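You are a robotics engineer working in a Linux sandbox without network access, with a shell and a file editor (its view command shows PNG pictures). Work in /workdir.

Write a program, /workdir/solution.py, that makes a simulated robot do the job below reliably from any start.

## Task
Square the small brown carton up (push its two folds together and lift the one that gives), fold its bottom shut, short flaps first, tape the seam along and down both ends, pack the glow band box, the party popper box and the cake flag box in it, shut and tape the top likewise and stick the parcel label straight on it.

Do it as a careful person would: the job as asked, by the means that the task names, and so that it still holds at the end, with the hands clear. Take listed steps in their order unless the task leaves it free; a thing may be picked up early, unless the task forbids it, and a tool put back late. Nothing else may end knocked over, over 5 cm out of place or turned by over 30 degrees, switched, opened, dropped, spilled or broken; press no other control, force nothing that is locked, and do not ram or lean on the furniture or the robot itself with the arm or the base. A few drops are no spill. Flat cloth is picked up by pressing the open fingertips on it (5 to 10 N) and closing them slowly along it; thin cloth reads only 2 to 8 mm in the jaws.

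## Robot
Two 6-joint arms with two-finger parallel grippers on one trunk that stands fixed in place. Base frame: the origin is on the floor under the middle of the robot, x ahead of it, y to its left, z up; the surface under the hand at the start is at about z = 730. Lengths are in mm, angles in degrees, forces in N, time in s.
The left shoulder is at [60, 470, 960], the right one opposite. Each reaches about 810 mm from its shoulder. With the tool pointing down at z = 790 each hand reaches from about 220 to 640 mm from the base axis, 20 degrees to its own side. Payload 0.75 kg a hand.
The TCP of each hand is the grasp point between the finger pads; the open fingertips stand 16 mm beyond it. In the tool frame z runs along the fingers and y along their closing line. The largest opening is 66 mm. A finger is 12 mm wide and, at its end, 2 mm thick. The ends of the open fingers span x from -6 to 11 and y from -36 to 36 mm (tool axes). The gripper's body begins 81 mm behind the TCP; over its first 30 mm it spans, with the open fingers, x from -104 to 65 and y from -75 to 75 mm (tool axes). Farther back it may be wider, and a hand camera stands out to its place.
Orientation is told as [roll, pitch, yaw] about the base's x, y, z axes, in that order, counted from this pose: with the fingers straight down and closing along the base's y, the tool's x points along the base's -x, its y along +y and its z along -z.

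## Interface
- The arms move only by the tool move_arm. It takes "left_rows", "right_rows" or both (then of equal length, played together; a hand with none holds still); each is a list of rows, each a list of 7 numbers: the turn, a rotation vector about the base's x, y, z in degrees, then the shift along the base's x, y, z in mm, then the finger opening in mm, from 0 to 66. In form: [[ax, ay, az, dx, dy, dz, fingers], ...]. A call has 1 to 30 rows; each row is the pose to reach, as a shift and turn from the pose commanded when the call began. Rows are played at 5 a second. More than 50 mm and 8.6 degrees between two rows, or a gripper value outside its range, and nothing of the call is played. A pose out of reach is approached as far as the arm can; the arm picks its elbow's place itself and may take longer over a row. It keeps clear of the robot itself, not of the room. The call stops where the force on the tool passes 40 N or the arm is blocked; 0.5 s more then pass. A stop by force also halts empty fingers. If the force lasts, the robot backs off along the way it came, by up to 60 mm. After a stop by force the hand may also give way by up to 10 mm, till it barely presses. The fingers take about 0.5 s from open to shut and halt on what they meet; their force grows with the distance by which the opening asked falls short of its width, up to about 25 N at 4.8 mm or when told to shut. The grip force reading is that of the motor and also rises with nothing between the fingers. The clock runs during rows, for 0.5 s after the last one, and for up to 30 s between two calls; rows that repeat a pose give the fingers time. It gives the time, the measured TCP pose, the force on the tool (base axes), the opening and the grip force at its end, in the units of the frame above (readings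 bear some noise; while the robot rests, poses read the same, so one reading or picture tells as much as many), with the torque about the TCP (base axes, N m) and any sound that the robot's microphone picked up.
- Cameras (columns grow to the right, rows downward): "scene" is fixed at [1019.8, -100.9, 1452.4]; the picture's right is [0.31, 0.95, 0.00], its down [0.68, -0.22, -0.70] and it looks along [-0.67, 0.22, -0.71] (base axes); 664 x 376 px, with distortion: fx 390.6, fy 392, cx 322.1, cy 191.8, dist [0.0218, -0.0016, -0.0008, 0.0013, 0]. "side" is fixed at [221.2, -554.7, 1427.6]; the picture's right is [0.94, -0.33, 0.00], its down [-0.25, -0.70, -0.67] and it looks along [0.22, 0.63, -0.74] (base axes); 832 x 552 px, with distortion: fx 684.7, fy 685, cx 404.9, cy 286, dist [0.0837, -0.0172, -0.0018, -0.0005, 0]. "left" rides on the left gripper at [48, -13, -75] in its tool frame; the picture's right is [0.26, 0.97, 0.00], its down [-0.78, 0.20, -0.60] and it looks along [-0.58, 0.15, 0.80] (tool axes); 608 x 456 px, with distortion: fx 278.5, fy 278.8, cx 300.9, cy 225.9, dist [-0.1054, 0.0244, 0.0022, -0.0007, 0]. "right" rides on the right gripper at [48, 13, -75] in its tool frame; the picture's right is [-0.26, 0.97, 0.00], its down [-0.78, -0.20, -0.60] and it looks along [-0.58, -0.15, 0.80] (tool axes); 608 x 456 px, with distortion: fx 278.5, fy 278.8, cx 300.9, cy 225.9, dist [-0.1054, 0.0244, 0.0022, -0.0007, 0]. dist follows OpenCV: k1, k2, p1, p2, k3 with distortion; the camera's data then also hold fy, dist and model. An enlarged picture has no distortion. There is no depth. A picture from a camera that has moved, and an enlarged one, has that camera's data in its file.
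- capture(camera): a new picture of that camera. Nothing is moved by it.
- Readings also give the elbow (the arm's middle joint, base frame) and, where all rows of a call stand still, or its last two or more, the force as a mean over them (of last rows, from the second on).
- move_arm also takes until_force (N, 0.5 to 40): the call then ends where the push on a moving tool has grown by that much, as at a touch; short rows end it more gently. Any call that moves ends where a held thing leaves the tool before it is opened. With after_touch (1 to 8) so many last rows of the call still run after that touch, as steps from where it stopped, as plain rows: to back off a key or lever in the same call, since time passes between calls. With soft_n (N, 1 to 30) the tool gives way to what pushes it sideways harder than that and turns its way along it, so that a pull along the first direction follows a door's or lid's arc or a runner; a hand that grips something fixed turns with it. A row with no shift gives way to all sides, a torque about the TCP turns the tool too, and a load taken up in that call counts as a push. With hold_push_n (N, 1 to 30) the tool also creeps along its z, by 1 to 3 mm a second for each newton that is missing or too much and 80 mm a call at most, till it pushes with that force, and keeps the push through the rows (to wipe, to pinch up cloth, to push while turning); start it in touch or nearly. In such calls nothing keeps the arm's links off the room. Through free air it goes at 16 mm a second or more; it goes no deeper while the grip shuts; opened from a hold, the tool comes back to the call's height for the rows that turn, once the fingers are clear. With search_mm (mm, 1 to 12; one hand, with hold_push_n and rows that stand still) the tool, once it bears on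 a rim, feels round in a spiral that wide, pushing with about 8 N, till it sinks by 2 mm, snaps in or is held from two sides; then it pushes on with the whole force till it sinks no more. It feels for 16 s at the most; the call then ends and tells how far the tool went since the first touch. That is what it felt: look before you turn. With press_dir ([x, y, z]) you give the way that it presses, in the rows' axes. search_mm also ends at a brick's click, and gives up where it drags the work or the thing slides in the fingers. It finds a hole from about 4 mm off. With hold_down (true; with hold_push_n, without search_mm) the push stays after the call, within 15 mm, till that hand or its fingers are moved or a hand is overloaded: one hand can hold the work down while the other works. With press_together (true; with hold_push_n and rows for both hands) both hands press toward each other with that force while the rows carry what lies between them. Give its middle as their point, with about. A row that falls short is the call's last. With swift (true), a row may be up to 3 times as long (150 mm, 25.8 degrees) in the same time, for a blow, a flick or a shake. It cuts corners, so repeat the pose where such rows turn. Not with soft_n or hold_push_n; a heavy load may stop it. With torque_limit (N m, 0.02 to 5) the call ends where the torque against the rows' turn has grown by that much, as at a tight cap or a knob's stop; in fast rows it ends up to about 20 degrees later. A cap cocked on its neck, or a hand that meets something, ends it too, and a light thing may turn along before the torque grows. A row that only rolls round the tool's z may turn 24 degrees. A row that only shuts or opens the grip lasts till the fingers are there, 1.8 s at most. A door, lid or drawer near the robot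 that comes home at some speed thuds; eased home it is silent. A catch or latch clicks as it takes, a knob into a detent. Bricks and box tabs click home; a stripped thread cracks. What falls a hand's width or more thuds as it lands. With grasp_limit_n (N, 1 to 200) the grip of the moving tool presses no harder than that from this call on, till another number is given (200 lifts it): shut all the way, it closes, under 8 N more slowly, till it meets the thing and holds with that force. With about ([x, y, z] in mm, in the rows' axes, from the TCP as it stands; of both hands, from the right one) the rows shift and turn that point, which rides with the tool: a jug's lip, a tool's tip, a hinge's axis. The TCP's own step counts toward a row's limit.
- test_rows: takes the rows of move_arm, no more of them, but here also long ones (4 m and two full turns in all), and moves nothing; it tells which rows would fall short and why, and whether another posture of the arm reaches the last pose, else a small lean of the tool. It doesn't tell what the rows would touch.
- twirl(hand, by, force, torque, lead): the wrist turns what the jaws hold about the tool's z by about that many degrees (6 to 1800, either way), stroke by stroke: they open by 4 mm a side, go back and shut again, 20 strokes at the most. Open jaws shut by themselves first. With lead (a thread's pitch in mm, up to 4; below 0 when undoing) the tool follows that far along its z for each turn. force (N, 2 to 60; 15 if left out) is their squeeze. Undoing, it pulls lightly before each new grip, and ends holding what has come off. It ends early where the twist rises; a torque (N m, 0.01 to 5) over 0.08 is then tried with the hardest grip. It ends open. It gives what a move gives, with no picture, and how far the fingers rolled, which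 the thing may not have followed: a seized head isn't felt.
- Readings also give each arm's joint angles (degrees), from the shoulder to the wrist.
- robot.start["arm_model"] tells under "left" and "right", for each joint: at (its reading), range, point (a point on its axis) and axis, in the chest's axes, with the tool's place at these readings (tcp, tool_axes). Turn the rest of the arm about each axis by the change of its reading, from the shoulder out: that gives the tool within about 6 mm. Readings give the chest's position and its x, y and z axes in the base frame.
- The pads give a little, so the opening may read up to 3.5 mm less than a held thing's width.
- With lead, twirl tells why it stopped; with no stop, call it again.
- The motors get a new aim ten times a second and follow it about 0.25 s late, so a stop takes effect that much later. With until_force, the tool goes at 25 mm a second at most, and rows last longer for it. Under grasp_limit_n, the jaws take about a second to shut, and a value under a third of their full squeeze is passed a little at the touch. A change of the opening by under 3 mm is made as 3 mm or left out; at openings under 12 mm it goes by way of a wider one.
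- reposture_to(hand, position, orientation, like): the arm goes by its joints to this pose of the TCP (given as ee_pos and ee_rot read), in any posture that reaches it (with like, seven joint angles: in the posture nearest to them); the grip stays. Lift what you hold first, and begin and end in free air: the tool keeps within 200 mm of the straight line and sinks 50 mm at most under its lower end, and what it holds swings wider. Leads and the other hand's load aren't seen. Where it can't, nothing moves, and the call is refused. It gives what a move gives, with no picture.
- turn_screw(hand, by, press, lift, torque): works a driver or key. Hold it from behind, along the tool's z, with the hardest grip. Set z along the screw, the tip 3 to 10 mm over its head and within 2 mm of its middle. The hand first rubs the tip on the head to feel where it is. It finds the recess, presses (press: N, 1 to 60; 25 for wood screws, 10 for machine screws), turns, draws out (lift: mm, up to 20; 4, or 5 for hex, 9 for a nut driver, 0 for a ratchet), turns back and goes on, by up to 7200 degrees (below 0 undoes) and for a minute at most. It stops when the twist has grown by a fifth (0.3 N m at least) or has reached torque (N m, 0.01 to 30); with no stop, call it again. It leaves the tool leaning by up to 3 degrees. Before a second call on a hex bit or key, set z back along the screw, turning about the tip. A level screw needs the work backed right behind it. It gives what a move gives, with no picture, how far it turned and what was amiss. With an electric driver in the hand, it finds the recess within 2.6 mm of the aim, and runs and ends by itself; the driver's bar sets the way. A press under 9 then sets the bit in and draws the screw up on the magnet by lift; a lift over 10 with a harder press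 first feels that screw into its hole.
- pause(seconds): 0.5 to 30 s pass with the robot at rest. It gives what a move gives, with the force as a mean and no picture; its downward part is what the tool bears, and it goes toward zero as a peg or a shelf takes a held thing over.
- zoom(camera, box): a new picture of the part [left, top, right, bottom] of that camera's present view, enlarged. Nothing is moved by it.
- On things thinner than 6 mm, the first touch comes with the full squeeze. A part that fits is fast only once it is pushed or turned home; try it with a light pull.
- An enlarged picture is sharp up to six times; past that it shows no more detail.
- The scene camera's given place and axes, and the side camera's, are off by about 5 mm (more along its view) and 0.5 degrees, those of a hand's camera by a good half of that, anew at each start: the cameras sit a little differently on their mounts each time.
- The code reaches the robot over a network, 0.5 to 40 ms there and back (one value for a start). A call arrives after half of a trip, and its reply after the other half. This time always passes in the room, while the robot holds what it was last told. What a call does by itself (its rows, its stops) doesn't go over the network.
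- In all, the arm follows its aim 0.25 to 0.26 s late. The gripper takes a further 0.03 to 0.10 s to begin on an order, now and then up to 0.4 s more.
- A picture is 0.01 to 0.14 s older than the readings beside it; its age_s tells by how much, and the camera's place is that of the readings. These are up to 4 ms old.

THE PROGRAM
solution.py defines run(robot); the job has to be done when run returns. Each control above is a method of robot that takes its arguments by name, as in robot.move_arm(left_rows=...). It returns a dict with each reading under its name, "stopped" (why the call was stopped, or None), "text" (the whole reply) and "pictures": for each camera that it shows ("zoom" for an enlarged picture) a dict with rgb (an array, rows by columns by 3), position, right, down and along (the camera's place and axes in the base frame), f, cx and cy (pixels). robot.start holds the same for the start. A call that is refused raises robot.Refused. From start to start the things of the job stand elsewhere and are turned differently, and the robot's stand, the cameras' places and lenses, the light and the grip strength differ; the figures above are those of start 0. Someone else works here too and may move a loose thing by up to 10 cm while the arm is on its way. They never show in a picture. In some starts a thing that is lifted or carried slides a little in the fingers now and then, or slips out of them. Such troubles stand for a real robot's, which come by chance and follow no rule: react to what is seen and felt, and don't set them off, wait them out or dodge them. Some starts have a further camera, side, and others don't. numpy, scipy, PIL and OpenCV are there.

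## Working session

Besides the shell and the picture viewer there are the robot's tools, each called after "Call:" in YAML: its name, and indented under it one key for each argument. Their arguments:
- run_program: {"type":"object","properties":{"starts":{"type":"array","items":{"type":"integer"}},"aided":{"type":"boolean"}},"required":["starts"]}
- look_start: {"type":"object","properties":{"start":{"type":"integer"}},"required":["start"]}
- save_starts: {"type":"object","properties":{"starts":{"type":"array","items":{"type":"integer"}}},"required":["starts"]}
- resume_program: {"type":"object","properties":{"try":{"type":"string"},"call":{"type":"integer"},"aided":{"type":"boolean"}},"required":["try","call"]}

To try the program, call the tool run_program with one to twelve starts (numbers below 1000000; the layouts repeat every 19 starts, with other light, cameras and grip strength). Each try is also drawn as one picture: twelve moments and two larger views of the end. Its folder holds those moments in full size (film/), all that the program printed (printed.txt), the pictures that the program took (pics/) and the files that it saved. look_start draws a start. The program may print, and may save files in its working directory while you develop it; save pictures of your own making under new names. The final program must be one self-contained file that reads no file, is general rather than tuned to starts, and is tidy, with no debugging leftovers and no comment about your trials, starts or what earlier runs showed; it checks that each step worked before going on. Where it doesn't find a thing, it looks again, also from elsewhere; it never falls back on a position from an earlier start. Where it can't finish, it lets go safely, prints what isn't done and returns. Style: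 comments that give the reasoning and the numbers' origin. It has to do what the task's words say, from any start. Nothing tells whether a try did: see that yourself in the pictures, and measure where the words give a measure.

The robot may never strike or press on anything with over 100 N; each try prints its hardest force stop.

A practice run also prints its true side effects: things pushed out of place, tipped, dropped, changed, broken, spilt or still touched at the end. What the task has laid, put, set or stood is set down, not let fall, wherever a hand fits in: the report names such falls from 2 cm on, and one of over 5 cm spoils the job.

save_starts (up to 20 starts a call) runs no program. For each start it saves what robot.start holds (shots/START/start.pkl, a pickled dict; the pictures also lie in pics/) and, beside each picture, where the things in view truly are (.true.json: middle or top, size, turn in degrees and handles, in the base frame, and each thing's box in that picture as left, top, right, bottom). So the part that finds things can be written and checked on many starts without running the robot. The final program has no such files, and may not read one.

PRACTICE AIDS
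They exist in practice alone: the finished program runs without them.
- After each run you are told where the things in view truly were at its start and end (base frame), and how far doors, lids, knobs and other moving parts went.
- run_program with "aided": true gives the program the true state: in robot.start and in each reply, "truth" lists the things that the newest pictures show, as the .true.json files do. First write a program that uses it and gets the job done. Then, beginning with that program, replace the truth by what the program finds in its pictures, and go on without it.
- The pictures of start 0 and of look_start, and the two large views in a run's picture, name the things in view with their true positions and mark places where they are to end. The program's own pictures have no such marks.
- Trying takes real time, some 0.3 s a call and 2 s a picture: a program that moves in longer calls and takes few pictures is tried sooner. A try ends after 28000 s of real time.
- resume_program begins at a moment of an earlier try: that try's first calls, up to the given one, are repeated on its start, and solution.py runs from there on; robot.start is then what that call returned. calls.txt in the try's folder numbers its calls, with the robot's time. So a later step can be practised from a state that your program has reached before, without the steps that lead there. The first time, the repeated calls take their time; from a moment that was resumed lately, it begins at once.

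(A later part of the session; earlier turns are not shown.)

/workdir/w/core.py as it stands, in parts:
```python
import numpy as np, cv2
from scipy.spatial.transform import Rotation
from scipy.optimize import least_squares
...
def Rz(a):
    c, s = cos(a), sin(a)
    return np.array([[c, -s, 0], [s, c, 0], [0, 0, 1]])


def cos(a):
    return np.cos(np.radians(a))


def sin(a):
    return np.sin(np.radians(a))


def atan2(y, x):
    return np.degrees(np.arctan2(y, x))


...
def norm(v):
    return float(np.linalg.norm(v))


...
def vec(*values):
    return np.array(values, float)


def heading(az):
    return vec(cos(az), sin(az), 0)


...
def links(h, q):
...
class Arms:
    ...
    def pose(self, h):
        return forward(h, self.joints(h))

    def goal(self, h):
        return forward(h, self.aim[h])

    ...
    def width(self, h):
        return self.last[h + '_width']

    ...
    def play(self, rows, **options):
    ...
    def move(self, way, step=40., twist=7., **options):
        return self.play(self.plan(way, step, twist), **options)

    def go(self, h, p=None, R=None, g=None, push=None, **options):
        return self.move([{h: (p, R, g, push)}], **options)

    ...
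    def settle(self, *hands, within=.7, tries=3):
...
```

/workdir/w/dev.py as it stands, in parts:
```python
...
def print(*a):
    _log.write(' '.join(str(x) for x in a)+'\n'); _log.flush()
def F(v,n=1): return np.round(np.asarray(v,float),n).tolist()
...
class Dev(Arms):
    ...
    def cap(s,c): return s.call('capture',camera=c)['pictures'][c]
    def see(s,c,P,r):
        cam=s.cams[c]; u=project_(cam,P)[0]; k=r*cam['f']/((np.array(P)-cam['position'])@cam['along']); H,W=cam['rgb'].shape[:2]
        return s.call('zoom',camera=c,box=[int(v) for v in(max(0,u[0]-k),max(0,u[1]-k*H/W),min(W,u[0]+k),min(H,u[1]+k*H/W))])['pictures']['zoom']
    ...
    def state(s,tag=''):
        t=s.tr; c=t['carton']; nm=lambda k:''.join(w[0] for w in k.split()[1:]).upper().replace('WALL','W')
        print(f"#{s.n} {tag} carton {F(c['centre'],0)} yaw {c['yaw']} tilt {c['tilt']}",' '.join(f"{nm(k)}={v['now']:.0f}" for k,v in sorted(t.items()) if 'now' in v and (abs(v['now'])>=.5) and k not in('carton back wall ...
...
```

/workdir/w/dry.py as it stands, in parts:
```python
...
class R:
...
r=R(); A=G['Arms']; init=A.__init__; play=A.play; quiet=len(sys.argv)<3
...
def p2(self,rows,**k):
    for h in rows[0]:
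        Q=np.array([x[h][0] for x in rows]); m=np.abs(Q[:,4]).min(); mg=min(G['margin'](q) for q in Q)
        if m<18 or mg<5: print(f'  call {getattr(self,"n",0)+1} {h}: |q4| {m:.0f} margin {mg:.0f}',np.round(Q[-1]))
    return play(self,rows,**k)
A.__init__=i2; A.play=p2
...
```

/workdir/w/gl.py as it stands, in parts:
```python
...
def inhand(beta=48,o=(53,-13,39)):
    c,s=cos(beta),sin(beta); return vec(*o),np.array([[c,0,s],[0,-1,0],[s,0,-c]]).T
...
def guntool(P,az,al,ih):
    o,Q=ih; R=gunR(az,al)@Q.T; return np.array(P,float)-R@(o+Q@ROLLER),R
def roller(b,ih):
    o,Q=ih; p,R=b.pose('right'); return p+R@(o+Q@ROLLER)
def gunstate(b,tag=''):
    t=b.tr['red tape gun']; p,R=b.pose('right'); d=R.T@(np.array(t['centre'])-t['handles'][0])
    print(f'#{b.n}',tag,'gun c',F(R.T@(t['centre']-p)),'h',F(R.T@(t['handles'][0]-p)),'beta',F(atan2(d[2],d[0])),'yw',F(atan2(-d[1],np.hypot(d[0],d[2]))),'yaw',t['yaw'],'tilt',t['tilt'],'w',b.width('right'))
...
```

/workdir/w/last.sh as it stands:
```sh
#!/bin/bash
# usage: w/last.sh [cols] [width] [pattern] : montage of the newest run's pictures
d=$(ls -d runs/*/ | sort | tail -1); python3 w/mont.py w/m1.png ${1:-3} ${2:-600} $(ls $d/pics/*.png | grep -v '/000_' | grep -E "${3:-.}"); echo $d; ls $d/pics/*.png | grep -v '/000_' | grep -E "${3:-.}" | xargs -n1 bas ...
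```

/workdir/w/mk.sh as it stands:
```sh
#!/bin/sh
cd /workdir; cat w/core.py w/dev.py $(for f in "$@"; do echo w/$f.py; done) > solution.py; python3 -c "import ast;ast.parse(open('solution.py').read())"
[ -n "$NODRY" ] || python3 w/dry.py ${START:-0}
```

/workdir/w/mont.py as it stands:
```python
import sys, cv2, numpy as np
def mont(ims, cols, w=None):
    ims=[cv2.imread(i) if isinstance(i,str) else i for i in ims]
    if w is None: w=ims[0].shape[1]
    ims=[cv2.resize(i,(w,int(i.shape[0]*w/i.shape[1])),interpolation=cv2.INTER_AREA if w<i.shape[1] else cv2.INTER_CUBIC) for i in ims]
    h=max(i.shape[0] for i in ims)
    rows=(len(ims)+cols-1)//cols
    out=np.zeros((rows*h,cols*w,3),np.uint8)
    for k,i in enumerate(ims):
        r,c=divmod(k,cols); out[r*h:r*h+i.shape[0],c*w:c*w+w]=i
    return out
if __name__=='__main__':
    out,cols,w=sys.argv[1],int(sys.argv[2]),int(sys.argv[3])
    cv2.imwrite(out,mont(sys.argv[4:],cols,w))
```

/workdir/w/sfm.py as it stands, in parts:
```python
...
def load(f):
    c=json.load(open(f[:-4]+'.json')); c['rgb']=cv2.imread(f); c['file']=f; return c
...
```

```bash
cd /workdir; cat runs/038_start0/log.txt; w/last.sh 3 640 zoom
```

```text
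#181 touch carton [341.0, -67.0, 857.0] yaw -27.0 tilt 90 BBF=90 BTF=1 FBF=90 LBF=98 LW=87 RBF=97 RW=88
#181 touch r p=[546,-77,1053] e=[-1.3,2.3,-6.1] er=0.5 F=[21,11,1] w=21.8 q345=[27,62,-35]
   roller u,v,z [-122.3, 0.3, -5.6]
#181  gun c [48.3, -12.4, 45.5] h [-13.9, 4.4, -24.8] beta 48.5 yw 10.2 yaw 158.0 tilt 90 w 21.8
   ['red tape gun', 'tape gun board']
#183 press carton [341.0, -67.0, 857.0] yaw -27.0 tilt 90 BBF=90 BTF=1 FBF=90 LBF=98 LW=87 RBF=97 RW=88
#183 press r p=[544,-77,1052] e=[-4.1,2,-6.9] er=1.2 F=[4,-0,-8] w=21.8 q345=[27,63,-35]
   roller u,v,z [-120.3, -3.2, -6.5]
#183  gun c [47.8, -13.2, 44.8] h [-13.7, 4.7, -24.6] beta 48.5 yw 11.0 yaw 164.0 tilt 89 w 21.8
   ['red tape gun', 'tape gun board']
#185 up25 carton [341.0, -67.0, 857.0] yaw -27.0 tilt 90 BBF=90 BTF=1 FBF=90 LBF=98 LW=87 RBF=97 RW=88
#185 up25 r p=[541,-74,1084] e=[-6.3,5,0.5] er=1.7 F=[-17,-13,-13] w=21.8 q345=[25,68,-33]
   roller u,v,z [-119.3, -0.8, 25.1]
#185  gun c [48.0, -13.5, 45.1] h [-14.1, 5.3, -25.2] beta 48.5 yw 11.4 yaw 160.0 tilt 90 w 21.8
   ['red tape gun', 'tape gun board']
#187 edge carton [341.0, -67.0, 858.0] yaw -27.0 tilt 90 BBF=90 BTF=1 FBF=90 LBF=98 LW=87 RBF=97 RW=88
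#187 edge r p=[499,-55,1116] e=[4.6,-3.4,-16.3] er=1.8 F=[19,13,5] w=21.8 q345=[10,63,-27]
   roller u,v,z [-119.1, -7.6, 48.5]
#187  gun c [47.5, -12.7, 44.5] h [-14.1, 6.0, -25.8] beta 48.8 yw 11.3 yaw -39.0 tilt 88 w 21.8
   ['red tape gun', 'tape gun board']
#188 SOUND heard: rip, rip
#189 top carton [341.0, -67.0, 857.0] yaw -27.0 tilt 90 BBF=90 BTF=1 FBF=90 LBF=98 LW=88 RBF=97 RW=88
#189 top r p=[448,-33,1127] e=[7.5,-9.1,-6.2] er=2.3 F=[15,10,7] w=23.8 q345=[1,58,-20]
   roller u,v,z [-77.9, -8.7, 58.3]
#189  gun c [48.0, -21.5, 41.3] h [-13.5, 9.3, -24.8] beta 47.1 yw 18.8 yaw -36.0 tilt 85 w 23.8
   ['red tape gun', 'tape gun board']
clock: 316.5
left_ee_pos: [299.6, 46.1, 924.2]
left_ee_rot: [2.8, -21.4, -28.7]
left_contact_force: [1.4, -0.8, 18.9]
left_moment: [0.21, 0.02, 0.03]
left_width: 65.0
left_gripper_force: 0.1
left_joint angles: [66.7, 19.2, 0.0, 93.0, -19.0, 53.9, 47.9]
left_elbow: [121.1, 328.1, 1223.9]
right_ee_pos: [444.6, -29.7, 1128.1]
right_ee_rot: [-11.1, -41.4, 69.9]
right_contact_force: [15.1, 9.6, 7.1]
right_moment: [-0.55, -0.52, 0.07]
right_width: 23.8
right_gripper_force: 25.6
right_joint angles: [47.5, 19.1, 0.0, 61.0, 4.7, 57.6, -19.2]
right_elbow: [164.0, -355.9, 1224.0]
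right joints allow a turn about the tool's z of: [190.0, -150.0]
chest position: [-0.1, -0.1, 959.9]
chest axes: [[1.0, 0.0, 0.0], [0.0, 1.0, 0.0001], [0.0, -0.0001, 1.0]]
heard: rip, rip
runs/038_start0/
222_zoom.png 224_zoom.png 226_zoom.png 228_zoom.png 230_zoom.png 
```

View /workdir/w/m1.png

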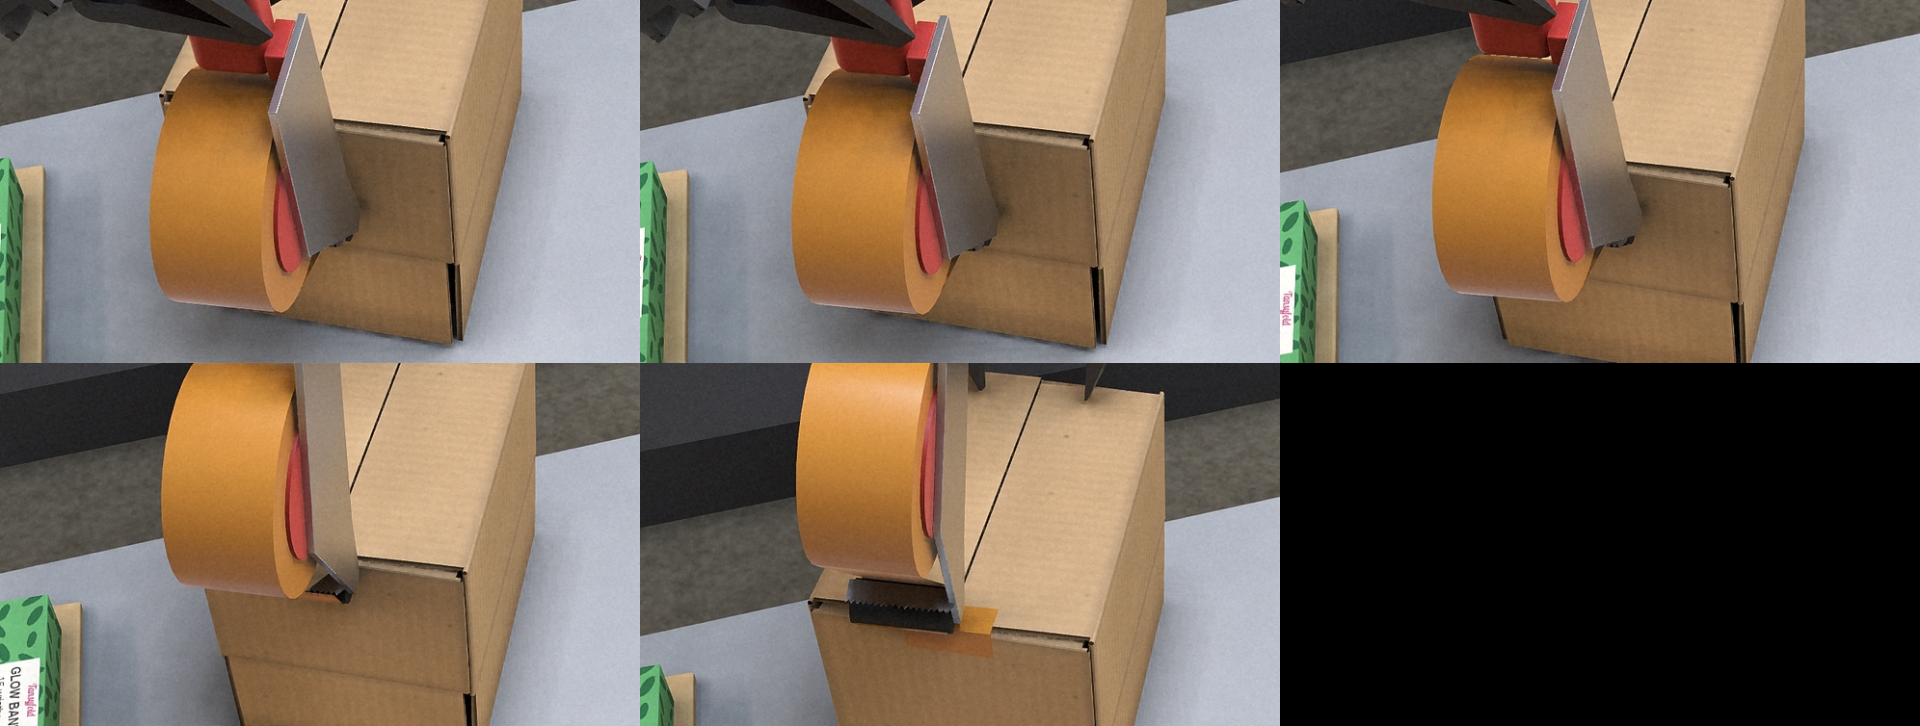

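```bash
cd /workdir
cat > w/e22.py <<'E'
def run(robot):
    b=Dev(robot,resume=('037_start0',179)); c=vec(376,1,856); az=153; u=heading(az); v=heading(az-90)
    ih=inhand(48.5,(48,-12.5,44)); W=c-(113.7+12)*u; T=908.5+12-856
    def st(t,P=None):
        b.see('scene',W+20*Z,130); r=roller(b,ih)-c; print(t,'   roller u,v,z',F([r@u,r@v,r[2]]),F(b.last['right_contact_force'],0),F(b.last['right_moment'],2)); gunstate(b)
    def at(P,al,f=(0,0,0)): return {'right':(*guntool(P,az,al,ih),0,np.array(f,float))}
    for d in(8,16,24):
        b.move([at(W+d*u,95,4*u)],step=4); st(f'in{d}')
    b.move([at(W+24*u+15*Z,95,4*u)],step=3); st('up15')
    b.move([at(W+24*u+30*Z,95,4*u)],step=3); st('up30')
    b.move([at(W-15*u+30*Z,95)],step=4);  b.move([at(W-15*u+80*Z,88)],step=4); st('away')
E
w/mk.sh gl e22
```

```text
dry ok 13
```

Call:
resume_program:
  try: "037_start0"
  call: 179
  aided: true

```text
start 0: the program ran to its end; ended at 318 s after 13 calls; force stops 0; side effects: ship carton back bottom is still touched; ship carton front bottom is still touched; ship gun is still touched; picture: runs/039_start0/film.png
truly, at the start (base frame, mm): small brown carton middle [415.0, 80.0, 732.0], turned -111.0 degrees; glow band box middle [407.0, -246.0, 757.0], turned -5.0 degrees; small brown carton inside top [373.0, 96.0, 808.0], turned -111.0 degrees; party popper box middle [438.0, 362.0, 760.0], turned -93.0 degrees; cake flag box middle [353.0, 366.0, 755.0], turned -93.0 degrees; parcel label middle [553.0, 355.0, 814.0], turned -93.0 degrees; small brown carton back wall middle [361.0, -60.0, 741.0], turned to 178.0 degrees (shut 90.0, open 0.0); small brown carton right wall middle [348.0, -93.0, 734.0], turned to 2.0 degrees (shut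 90.0, open 0.0); small brown carton back bottom flap middle [278.0, -28.0, 741.0], turned to 0.0 degrees (shut 90.0, open 0.0); small brown carton back top flap middle [444.0, -92.0, 741.0], turned to 0.0 degrees (shut 90.0, open 0.0); small brown carton right bottom flap middle [269.0, -62.0, 734.0], turned to -0.0 degrees (shut 90.0, open 0.0); small brown carton right top flap middle [427.0, -124.0, 734.0], turned to -0.0 degrees (shut 90.0, open 0.0); order board middle [478.0, 360.0, 734.0], turned -93.0 degrees; label feeder middle [579.0, 354.0, 776.0], turned -93.0 degrees; yellow birthday t-shirt middle [400.0, 619.0, 758.0], its own corners (two of the hem, then the upper outer ends) [[337.0, 637.0, 732.0], [366.0, 550.0, 732.0], [396.0, 523.0, 731.0], [356.0, 701.0, 731.0]], the middle of its top edge [500.0, 598.0, 732.0], 20% lying open; small brown carton front bottom flap middle [332.0, 112.0, 732.0], turned to 0.0 degrees (shut 90.0, open 0.0)
truly, at the end (base frame, mm): small brown carton middle [341.0, -67.0, 858.0], turned -27.0 degrees; glow band box middle [407.0, -246.0, 757.0], turned -5.0 degrees; small brown carton inside top [375.0, 2.0, 902.0], turned -27.0 degrees; party popper box middle [438.0, 362.0, 760.0], turned -93.0 degrees; cake flag box middle [353.0, 366.0, 755.0], turned -93.0 degrees; parcel label middle [553.0, 355.0, 814.0], turned -93.0 degrees; small brown carton left bottom flap middle [311.0, 33.0, 898.0], turned to 97.9 degrees (shut 90.0, open 0.0); small brown carton left wall middle [279.0, 51.0, 856.0], turned to 87.4 degrees (shut 90.0, open 0.0); red tape gun middle [548.0, -85.0, 1073.0], turned -43.0 degrees; small brown carton front bottom flap middle [358.0, -33.0, 908.0], turned to 90.5 degrees (shut 90.0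, open 0.0); small brown carton back bottom flap middle [398.0, 33.0, 908.0], turned to 90.5 degrees (shut 90.0, open 0.0); small brown carton back wall middle [416.0, 67.0, 858.0], turned to 92.5 degrees (shut 90.0, open 0.0); small brown carton left top flap middle [280.0, 51.0, 771.0], turned to -0.0 degrees (shut 90.0, open 0.0); small brown carton right bottom flap middle [445.0, -32.0, 900.0], turned to 97.0 degrees (shut 90.0, open 0.0); small brown carton front top flap middle [341.0, -68.0, 769.0], turned to -0.2 degrees (shut 90.0, open 0.0); small brown carton back top flap middle [417.0, 66.0, 769.0], turned to 1.0 degrees (shut 90.0, open 0.0)
truly, parts that move: small brown carton back wall turns from 90 (shut) to 0 (open) degrees: 178 at the start, 92.5 to 178 on the way, 92.5 at the end; small brown carton right wall turns from 90 (shut) to 0 (open) degrees: 2 at the start, 2 to 87.4 on the way, 87.4 at the end; small brown carton back bottom flap turns from 90 (shut) to 0 (open) degrees: 0 at the start, 0 to 90.5 on the way, 90.5 at the end; small brown carton back top flap turns from 90 (shut) to 0 (open) degrees: 0 at the start, 0 to 1.1 on the way, 1 at the end; small brown carton right bottom flap turns from 90 (shut) to 0 (open) degrees: -0 at the start, -0 to 97 on the way, 97 at the end; small brown carton right top flap turns from 90 (shut) to 0 (open) degrees: -0 at the start, -0 to -0 on the way, -0 at the end; small brown carton front bottom flap turns from 90 (shut) to 0 (open) degrees: 0 at the start, 0 to 90.5 on the way, 90.5 at the end; small brown carton left bottom flap turns from 90 (shut) to 0 (open) degrees: 97.9 at the start, 97.9 to 97.9 on the way, 97.9 at the end
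```

```bash
cd /workdir; cat runs/039_start0/log.txt; w/last.sh 3 640 zoom
```

```text
in8    roller u,v,z [-120.4, -1.5, -7.0] [19.0, 9.0, -0.0] [-0.22, -0.39, 0.03]
#181  gun c [48.5, -12.8, 44.9] h [-14.4, 5.3, -24.8] beta 47.9 yw 10.9 yaw 160.0 tilt 90 w 21.8
in16    roller u,v,z [-116.3, -2.2, -7.0] [22.0, 9.0, 1.0] [-0.36, -0.23, 0.18]
#183  gun c [47.4, -14.2, 45.0] h [-13.8, 5.9, -24.8] beta 48.7 yw 12.2 yaw 163.0 tilt 90 w 22.0
in24    roller u,v,z [-109.9, -2.7, -6.8] [21.0, 8.0, 0.0] [-0.33, -0.35, 0.18]
#185  gun c [47.5, -15.3, 44.5] h [-12.9, 7.1, -24.5] beta 48.8 yw 13.8 yaw -154.0 tilt 90 w 22.2
up15    roller u,v,z [-108.7, -3.2, 13.0] [-12.0, -12.0, -11.0] [-0.04, -0.75, -0.07]
#187  gun c [47.5, -16.3, 44.4] h [-13.4, 7.2, -24.2] beta 48.4 yw 14.3 yaw -40.0 tilt 90 w 22.5
up30    roller u,v,z [-108.2, -2.7, 28.8] [-13.0, -13.0, -13.0] [-0.07, -0.72, -0.08]
#189  gun c [47.9, -16.4, 44.9] h [-13.8, 7.3, -24.3] beta 48.3 yw 14.4 yaw -31.0 tilt 90 w 22.5
away    roller u,v,z [-138.3, -0.8, 73.9] [-11.0, -8.0, -11.0] [0.17, 0.12, 0.03]
#192  gun c [48.0, -11.9, 45.7] h [-13.5, 5.1, -24.6] beta 48.8 yw 10.3 yaw -43.0 tilt 89 w 21.8
runs/039_start0/
223_zoom.png 225_zoom.png 227_zoom.png 229_zoom.png 231_zoom.png 234_zoom.png 
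```

View /workdir/w/m1.png

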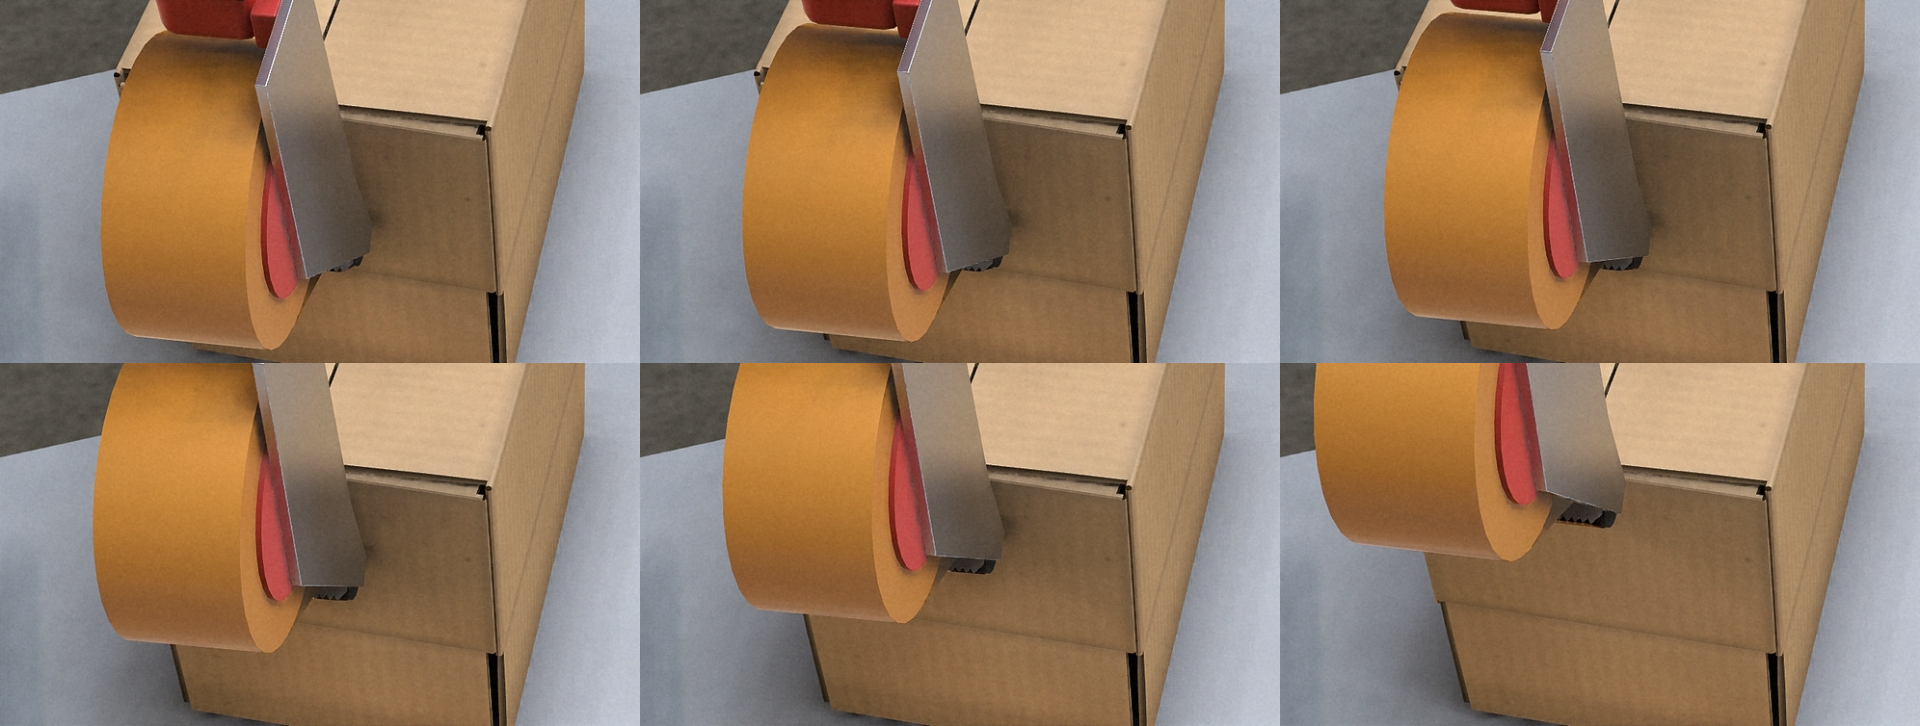

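```bash
cd /workdir; cat > w/e23.py <<'E'
def run(robot):
    b=Dev(robot,resume=('037_start0',179)); c=vec(376,1,856); az=153; u=heading(az); v=heading(az-90)
    ih=inhand(48.5,(48,-12.5,44)); W=c-(113.7+12)*u; T=c+(908.5+12-856)*Z
    def st(t,P=None):
        b.see('scene',T-70*u,110); r=roller(b,ih)-c; t_=b.tr['red tape gun']; p,R=b.pose('right'); d=R.T@(np.array(t_['centre'])-t_['handles'][0])
        print(f'#{b.n}',t,'roller',F([r@u,r@v,r[2]]),'F',F(b.last['right_contact_force'],0),'Mv',F(b.last['right_moment']@v,2),'yw',F(atan2(-d[1],np.hypot(d[0],d[2]))),'beta',F(atan2(d[2],d[0])),'w',b.width('right'))
    def at(P,al,f=(0,0,0)): return {'right':(*guntool(P,az,al,ih),0,np.array(f,float))}
    b.move([at(W-15*u+90*Z,85),at(T-85*u+25*Z,49),at(T-85*u+8*Z,49)],step=15); st('above')
    for d in(3,7,11,15,20):
        b.move([at(T-85*u-d*Z,49)],step=3); st(f'in{d}')
    b.move([at(T-70*u-20*Z,49)],step=3); st('fw15')
    b.move([at(T-50*u-20*Z,49)],step=3); st('fw35')
    b.move([at(T-50*u+25*Z,49)],step=4); st('lift')
E
w/mk.sh gl e23
```

```text
dry ok 18
```

Call:
resume_program:
  try: "037_start0"
  call: 179
  aided: true

```text
start 0: the program ran to its end; ended at 321 s after 18 calls; force stops 0; side effects: ship carton back bottom is still touched; ship carton front bottom is still touched; ship gun is still touched; picture: runs/040_start0/film.png
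truly, at the start (base frame, mm): small brown carton middle [415.0, 80.0, 732.0], turned -111.0 degrees; glow band box middle [407.0, -246.0, 757.0], turned -5.0 degrees; small brown carton inside top [373.0, 96.0, 808.0], turned -111.0 degrees; party popper box middle [438.0, 362.0, 760.0], turned -93.0 degrees; cake flag box middle [353.0, 366.0, 755.0], turned -93.0 degrees; parcel label middle [553.0, 355.0, 814.0], turned -93.0 degrees; small brown carton back wall middle [361.0, -60.0, 741.0], turned to 178.0 degrees (shut 90.0, open 0.0); small brown carton right wall middle [348.0, -93.0, 734.0], turned to 2.0 degrees (shut 90.0, open 0.0); small brown carton back bottom flap middle [278.0, -28.0, 741.0], turned to 0.0 degrees (shut 90.0, open 0.0); small brown carton back top flap middle [444.0, -92.0, 741.0], turned to 0.0 degrees (shut 90.0, open 0.0); small brown carton right bottom flap middle [269.0, -62.0, 734.0], turned to -0.0 degrees (shut 90.0, open 0.0); small brown carton right top flap middle [427.0, -124.0, 734.0], turned to -0.0 degrees (shut 90.0, open 0.0); order board middle [478.0, 360.0, 734.0], turned -93.0 degrees; label feeder middle [579.0, 354.0, 776.0], turned -93.0 degrees; yellow birthday t-shirt middle [400.0, 619.0, 758.0], its own corners (two of the hem, then the upper outer ends) [[337.0, 637.0, 732.0], [366.0, 550.0, 732.0], [396.0, 523.0, 731.0], [356.0, 701.0, 731.0]], the middle of its top edge [500.0, 598.0, 732.0], 20% lying open; small brown carton front bottom flap middle [332.0, 112.0, 732.0], turned to 0.0 degrees (shut 90.0, open 0.0)
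truly, at the end (base frame, mm): small brown carton middle [339.0, -69.0, 858.0], turned -27.0 degrees; glow band box middle [407.0, -246.0, 757.0], turned -5.0 degrees; small brown carton inside top [373.0, 0.0, 902.0], turned -27.0 degrees; party popper box middle [438.0, 362.0, 760.0], turned -93.0 degrees; cake flag box middle [353.0, 366.0, 755.0], turned -93.0 degrees; parcel label middle [553.0, 355.0, 814.0], turned -93.0 degrees; small brown carton left bottom flap middle [310.0, 31.0, 898.0], turned to 97.9 degrees (shut 90.0, open 0.0); small brown carton left wall middle [277.0, 50.0, 856.0], turned to 87.4 degrees (shut 90.0, open 0.0); red tape gun middle [370.0, 0.0, 1089.0], turned -26.0 degrees; small brown carton front bottom flap middle [356.0, -34.0, 908.0], turned to 90.5 degrees (shut 90.0, open 0.0); small brown carton back bottom flap middle [397.0, 31.0, 908.0], turned to 90.5 degrees (shut 90.0, open 0.0); small brown carton back wall middle [415.0, 65.0, 858.0], turned to 92.6 degrees (shut 90.0, open 0.0); small brown carton left top flap middle [278.0, 49.0, 771.0], turned to -0.0 degrees (shut 90.0, open 0.0); small brown carton right bottom flap middle [443.0, -34.0, 901.0], turned to 97.0 degrees (shut 90.0, open 0.0); small brown carton back top flap middle [416.0, 65.0, 769.0], turned to -0.5 degrees (shut 90.0, open 0.0); small brown carton right wall middle [476.0, -53.0, 860.0], turned to 87.4 degrees (shut 90.0, open 0.0)
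truly, parts that move: small brown carton back wall turns from 90 (shut) to 0 (open) degrees: 178 at the start, 92.6 to 178 on the way, 92.6 at the end; small brown carton right wall turns from 90 (shut) to 0 (open) degrees: 2 at the start, 2 to 87.4 on the way, 87.4 at the end; small brown carton back bottom flap turns from 90 (shut) to 0 (open) degrees: 0 at the start, 0 to 90.5 on the way, 90.5 at the end; small brown carton back top flap turns from 90 (shut) to 0 (open) degrees: 0 at the start, -0.9 to 2 on the way, -0.5 at the end; small brown carton right bottom flap turns from 90 (shut) to 0 (open) degrees: -0 at the start, -0 to 97 on the way, 97 at the end; small brown carton right top flap turns from 90 (shut) to 0 (open) degrees: -0 at the start, -0 to -0 on the way, -0 at the end; small brown carton front bottom flap turns from 90 (shut) to 0 (open) degrees: 0 at the start, 0 to 90.5 on the way, 90.5 at the end; small brown carton left bottom flap turns from 90 (shut) to 0 (open) degrees: 97.9 at the start, 97.9 to 97.9 on the way, 97.9 at the end
```

```bash
cd /workdir; cat runs/040_start0/log.txt; w/last.sh 3 560 zoom
```

```text
#181 above roller [-77.4, -2.2, 61.1] F [4.0, 12.0, 0.0] Mv 0.37 yw 10.5 beta 49.0 w 21.8
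#182 SOUND heard: rip
#183 in3 roller [-82.3, 2.5, 57.4] F [3.0, 10.0, 8.0] Mv -0.01 yw 10.5 beta 48.4 w 21.8
#185 in7 roller [-82.2, 4.1, 57.3] F [3.0, 11.0, 9.0] Mv -0.01 yw 10.4 beta 48.6 w 21.8
#187 in11 roller [-82.4, 5.9, 57.3] F [4.0, 12.0, 11.0] Mv 0.07 yw 10.5 beta 49.0 w 21.8
#189 in15 roller [-82.3, 7.0, 57.3] F [4.0, 12.0, 13.0] Mv 0.06 yw 10.8 beta 49.0 w 21.8
#191 in20 roller [-82.7, 9.2, 57.4] F [3.0, 12.0, 14.0] Mv 0.0 yw 10.6 beta 48.5 w 21.8
#193 fw15 roller [-81.8, 2.3, 58.2] F [3.0, -10.0, 0.0] Mv -0.05 yw 10.1 beta 48.8 w 21.8
#195 fw35 roller [-77.3, -4.0, 59.5] F [9.0, -15.0, -1.0] Mv -0.03 yw 10.2 beta 49.4 w 21.8
#197 lift roller [-41.6, -2.2, 85.2] F [-2.0, -13.0, -11.0] Mv 0.25 yw 10.2 beta 48.9 w 21.8
runs/040_start0/
223_zoom.png 225_zoom.png 227_zoom.png 229_zoom.png 231_zoom.png 233_zoom.png 235_zoom.png 237_zoom.png 240_zoom.png 
```

View /workdir/w/m1.png

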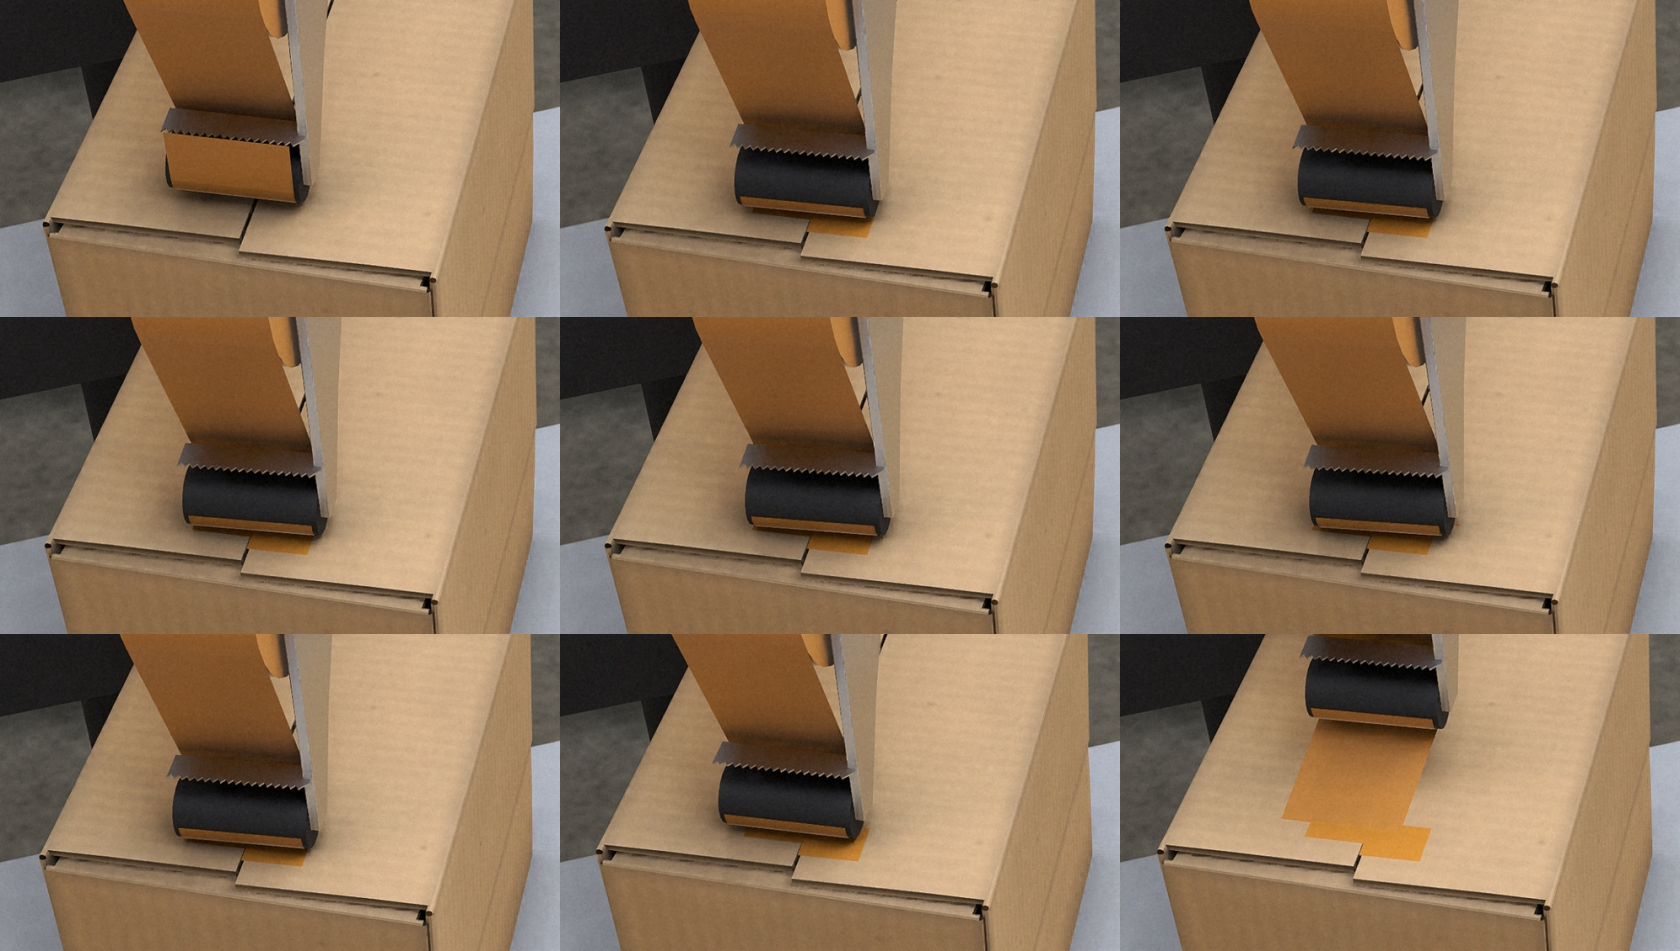

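```bash
cd /workdir; ls runs/040_start0/film; python3 w/mont.py w/m1.png 2 900 $(ls runs/040_start0/film/*.png | sed -n '9p;11p')
```

```text
00_304s.png
01_304s.png
02_304s.png
03_304s.png
04_304s.png
05_304s.png
06_321s.png
07_321s.png
08_321s.png
09_321s.png
10_321s.png
11_321s.png
```

View /workdir/w/m1.png

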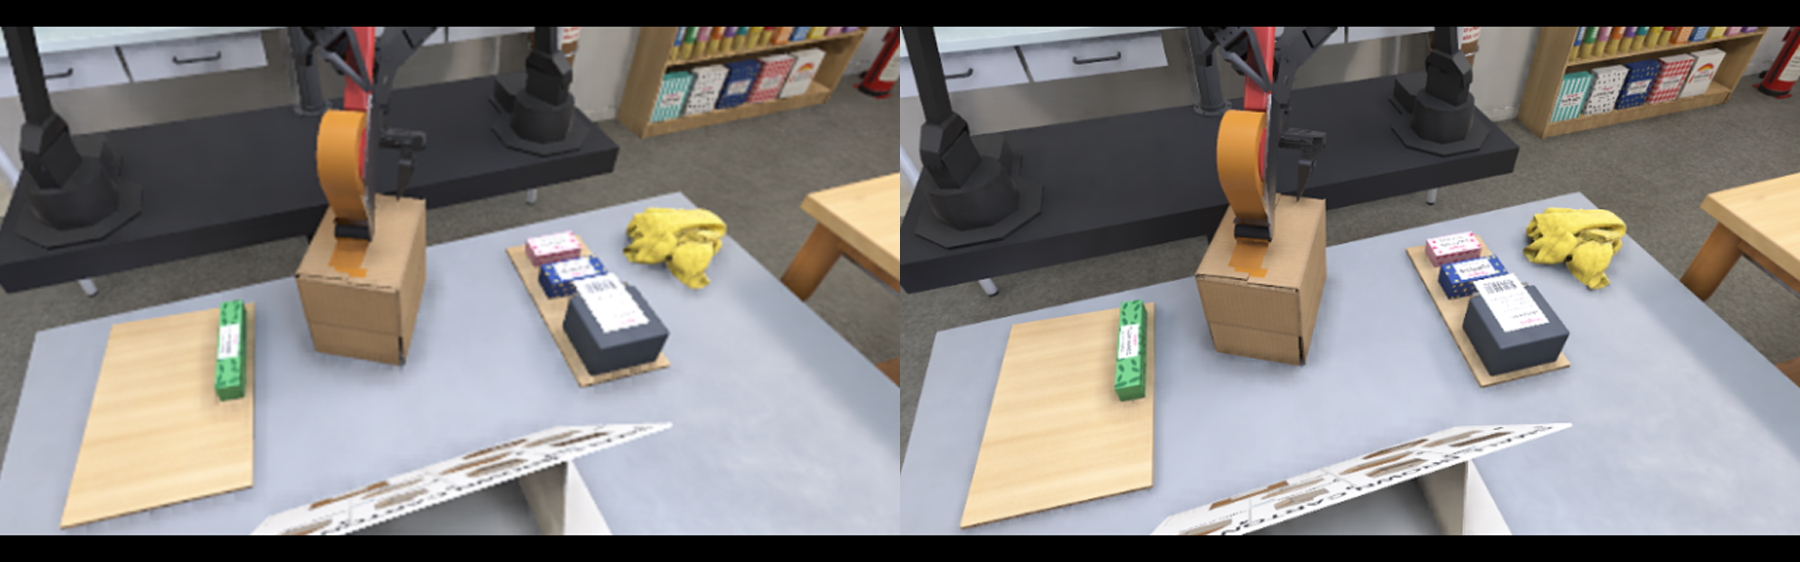

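```bash
cd /workdir
cat > w/col.py <<'E'
def grid(xs,ys,zs,r): return [(x,y,z,r) for x in xs for y in ys for z in zs]
def hand_balls(g):
    B=grid((-13,13),np.linspace(-61,61,7),(-84,),16)+grid((-66,-88),(-7,7),(-101,-119),16)+grid((60,),(-10,10),(-95,),12)+grid((38,),(0,),(-95,),14)+grid((-40,),(0,),(-115,),14)+grid((0,),(0,),(-120,-150,-180,-200),36)
    for s in(-1,1):
        for z,w,t in((12,4,3),(0,7,4),(-15,10,6),(-32,13,9),(-52,17,10)): B+=grid((1-w,1+w),(s*(g/2+t),),(z,),t)
    return np.array(B,float)
GUN=np.array([(x,-19,0,15) for x in range(-140,-20,20)]+[(38+36*cos(a),4+36*sin(a),z,18) for a in range(0,360,30) for z in(-10,10)]+[(143,-58,z,12) for z in(-17,0,17)]+[(110,-40,-20,12),(80,-35,-20,12)],float)
def balls(h,q,g,ih=None):
    e,w,p,R=links(h,q); B=hand_balls(g)
    if ih is not None: B=np.vstack([B,np.c_[ih[0]+GUN[:,:3]@ih[1].T,GUN[:,3]]])
    A=np.c_[p+B[:,:3]@R.T,B[:,3]]
    return np.vstack([A,[(*(e+t*(w-e)),36) for t in np.linspace(0,1,9)]])
def apart(A,B): return float((np.linalg.norm(A[:,None,:3]-B[None,:,:3],axis=2)-A[:,None,3]-B[None,:,3]).min())
def off_box(A,c,yaw,half):
    d=np.abs((A[:,:3]-c)@Rz(yaw))-half
    return float((np.linalg.norm(np.maximum(d,0),axis=1)+np.minimum(d.max(1),0)-A[:,3]).min())
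E
python3 - <<'E'
import re
s=open('/workdir/w/dry.py').read()
s=s.replace("    return play(self,rows,**k)","""    worst={}
    for x in rows:
        Bs={h:G['balls'](h,x[h][0] if h in x else self.aim[h],x[h][1] if h in x else self.grip[h],getattr(self,'ih',None) if h=='right' else None) for h in G['HANDS']}
        D={'hands':G['apart'](Bs['left'],Bs['right'])}
        for h in x:
            D[h+'-plate']=G['off_box'](Bs[h],np.array([40,0,800.]),0,np.array([150,620,33.]))
            D[h+'-pole']=G['off_box'](Bs[h],np.array([-60,0,1200.]),0,np.array([35,35,400.]))
        for n_,d in D.items(): worst[n_]=min(worst.get(n_,1e9),d)
    bad={n_:round(d) for n_,d in worst.items() if d<12}
    if bad: print(f'  call {getattr(self,"n",0)+1} close',bad)
    return play(self,rows,**k)""")
s=s.replace("from scipy.spatial","exec(open('/workdir/w/col.py').read(),G)\nfrom scipy.spatial",1)
open('/workdir/w/dry.py','w').write(s)
E
sed -i 's/ih=inhand(48.5,(48,-12.5,44));/b.ih=ih=inhand(48.5,(48,-12.5,44));/' w/e23.py; w/mk.sh gl e23
cat > /tmp/t.py <<'E'
exec(open('w/core.py').read())
import pickle
cam=pickle.load(open('shots/0/start.pkl','rb'))['pictures']['scene']
def back(u,v,z):
    d=np.array(cam['along'])+np.array(cam['right'])*(u-cam['cx'])/cam['f']+np.array(cam['down'])*(v-cam['cy'])/cam['f']; p=np.array(cam['position']); return p+d*(z-p[2])/d[2]
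for px in((298,108),(325,108),(312,113),(3,258),(615,145),(592,106)): print(px,back(px[0]*664/900,(px[1]-27)*376/508,833).round())
E
python3 /tmp/t.py
```

```text
  call 182 close {'hands': 8}
  call 184 close {'hands': 6}
  call 186 close {'hands': 3}
  call 188 close {'hands': 1}
  call 190 close {'hands': -1}
  call 192 close {'hands': -13}
  call 194 close {'hands': -21}
  call 196 close {'hands': -22}
dry ok 18
(298, 108) [-243.  -47.  833.]
(325, 108) [-223.   16.  833.]
(312, 113) [-207.  -18.  833.]
(3, 258) [ 147. -605.  833.]
(615, 145) [148. 599. 833.]
(592, 106) [-30. 642. 833.]
```

```bash
cd /workdir; sed -i 's/np.array(\[-60,0,1200.\])/np.array([-235,0,1200.])/' w/dry.py
cat > w/e24.py <<'E'
def run(robot):
    b=Dev(robot,resume=('037_start0',179)); c=vec(376,1,856); az=153; u=heading(az); v=heading(az-90)
    b.ih=ih=inhand(48.5,(48,-12.5,44))
    def st(t,P=None):
        b.see('scene',c-114*u+30*Z,130); r=roller(b,ih)-c; t_=b.tr['red tape gun']; p,R=b.pose('right'); d=R.T@(np.array(t_['centre'])-t_['handles'][0])
        print(f'#{b.n}',t,'roller',F([r@u,r@v,r[2]]),'F',F(b.last['right_contact_force'],0),'Mv',F(b.last['right_moment']@v,2),'yw',F(atan2(-d[1],np.hypot(d[0],d[2]))),'beta',F(atan2(d[2],d[0])),'w',b.width('right'))
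    def at(P,al,f=(0,0,0)): return {'right':(*guntool(P,az,al,ih),0,np.array(f,float))}
    b.move([at(c-150*u-30*v,90)])
    p,R=b.goal('left'); c1=vec(350,-35,856); M=Rz(-6)
    b.go('left',c1+M@(p-c),M@R,step=6); b.cap('scene'); b.state('moved'); t=b.tr['carton']
    if t['tilt']>45: az=t['yaw']+180; u=heading(az); v=heading(az-90); c=vec(*t['centre'])+76.7*v
    else: c=c1; az=147; u=heading(az); v=heading(az-90)
    print(c,az); W=c-(113.7+12)*u+7*Z
    b.move([at(W-12*u,120)],step=15); b.settle('right'); st('near')
    for d in(0,5,10,16):
        b.move([at(W+d*u,120,2*u)],step=3); st(f'in{d}')
    b.move([at(W+16*u+20*Z,120,2*u)],step=3); st('up20')
    b.move([at(W-15*u+20*Z,115),at(W-15*u+80*Z,95)],step=5); st('away')
E
w/mk.sh gl e24
```

```text
dry ok 17
```

Call:
resume_program:
  try: "037_start0"
  call: 179
  aided: true

```text
start 0: the program ran to its end; ended at 325 s after 20 calls; force stops 1, the hardest at 40 N; side effects: ship carton back bottom is still touched; ship carton front bottom is still touched; ship gun is still touched; picture: runs/041_start0/film.png
truly, at the start (base frame, mm): small brown carton middle [415.0, 80.0, 732.0], turned -111.0 degrees; glow band box middle [407.0, -246.0, 757.0], turned -5.0 degrees; small brown carton inside top [373.0, 96.0, 808.0], turned -111.0 degrees; party popper box middle [438.0, 362.0, 760.0], turned -93.0 degrees; cake flag box middle [353.0, 366.0, 755.0], turned -93.0 degrees; parcel label middle [553.0, 355.0, 814.0], turned -93.0 degrees; small brown carton back wall middle [361.0, -60.0, 741.0], turned to 178.0 degrees (shut 90.0, open 0.0); small brown carton right wall middle [348.0, -93.0, 734.0], turned to 2.0 degrees (shut 90.0, open 0.0); small brown carton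 back bottom flap middle [278.0, -28.0, 741.0], turned to 0.0 degrees (shut 90.0, open 0.0); small brown carton back top flap middle [444.0, -92.0, 741.0], turned to 0.0 degrees (shut 90.0, open 0.0); small brown carton right bottom flap middle [269.0, -62.0, 734.0], turned to -0.0 degrees (shut 90.0, open 0.0); small brown carton right top flap middle [427.0, -124.0, 734.0], turned to -0.0 degrees (shut 90.0, open 0.0); order board middle [478.0, 360.0, 734.0], turned -93.0 degrees; label feeder middle [579.0, 354.0, 776.0], turned -93.0 degrees; yellow birthday t-shirt middle [400.0, 619.0, 758.0], its own corners (two of the hem, then the upper outer ends) [[337.0, 637.0, 732.0], [366.0, 550.0, 732.0], [396.0, 523.0, 731.0], [356.0, 701.0, 731.0]], the middle of its top edge [500.0, 598.0, 732.0], 20% lying open; small brown carton front bottom flap middle [332.0, 112.0, 732.0], turned to 0.0 degrees (shut 90.0, open 0.0)
truly, at the end (base frame, mm): small brown carton middle [318.0, -101.0, 856.0], turned -31.0 degrees; glow band box middle [407.0, -246.0, 757.0], turned -5.0 degrees; small brown carton inside top [357.0, -35.0, 901.0], turned -31.0 degrees; party popper box middle [438.0, 362.0, 760.0], turned -93.0 degrees; cake flag box middle [353.0, 366.0, 755.0], turned -93.0 degrees; parcel label middle [553.0, 355.0, 814.0], turned -93.0 degrees; small brown carton left bottom flap middle [295.0, 0.0, 898.0], turned to 97.9 degrees (shut 90.0, open 0.0); small brown carton left wall middle [264.0, 21.0, 856.0], turned to 87.4 degrees (shut 90.0, open 0.0); red tape gun middle [547.0, -136.0, 1075.0], turned 153.0 degrees; small brown carton front bottom flap middle [336.0, -69.0, 919.0], turned to 71.7 degrees (shut 90.0, open 0.0); small brown carton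 back bottom flap middle [383.0, -4.0, 917.0], turned to 75.2 degrees (shut 90.0, open 0.0); small brown carton back wall middle [402.0, 28.0, 856.0], turned to 92.6 degrees (shut 90.0, open 0.0); small brown carton left top flap middle [264.0, 21.0, 771.0], turned to -0.0 degrees (shut 90.0, open 0.0); small brown carton right bottom flap middle [424.0, -73.0, 899.0], turned to 97.0 degrees (shut 90.0, open 0.0); small brown carton front top flap middle [319.0, -98.0, 768.0], turned to 4.4 degrees (shut 90.0, open 0.0); small brown carton back top flap middle [402.0, 28.0, 768.0], turned to -0.1 degrees (shut 90.0, open 0.0)
truly, parts that move: small brown carton back wall turns from 90 (shut) to 0 (open) degrees: 178 at the start, 92.6 to 178 on the way, 92.6 at the end; small brown carton right wall turns from 90 (shut) to 0 (open) degrees: 2 at the start, 2 to 87.4 on the way, 87.4 at the end; small brown carton back bottom flap turns from 90 (shut) to 0 (open) degrees: 0 at the start, 0 to 90.5 on the way, 75.2 at the end; small brown carton back top flap turns from 90 (shut) to 0 (open) degrees: 0 at the start, -0.1 to 1.2 on the way, -0.1 at the end; small brown carton right bottom flap turns from 90 (shut) to 0 (open) degrees: -0 at the start, -0 to 97 on the way, 97 at the end; small brown carton right top flap turns from 90 (shut) to 0 (open) degrees: -0 at the start, -0 to -0 on the way, -0 at the end; small brown carton front bottom flap turns from 90 (shut) to 0 (open) degrees: 0 at the start, 0 to 90.5 on the way, 71.7 at the end; small brown carton left bottom flap turns from 90 (shut) to 0 (open) degrees: 97.9 at the start, 97.9 to 97.9 on the way, 97.9 at the end
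```

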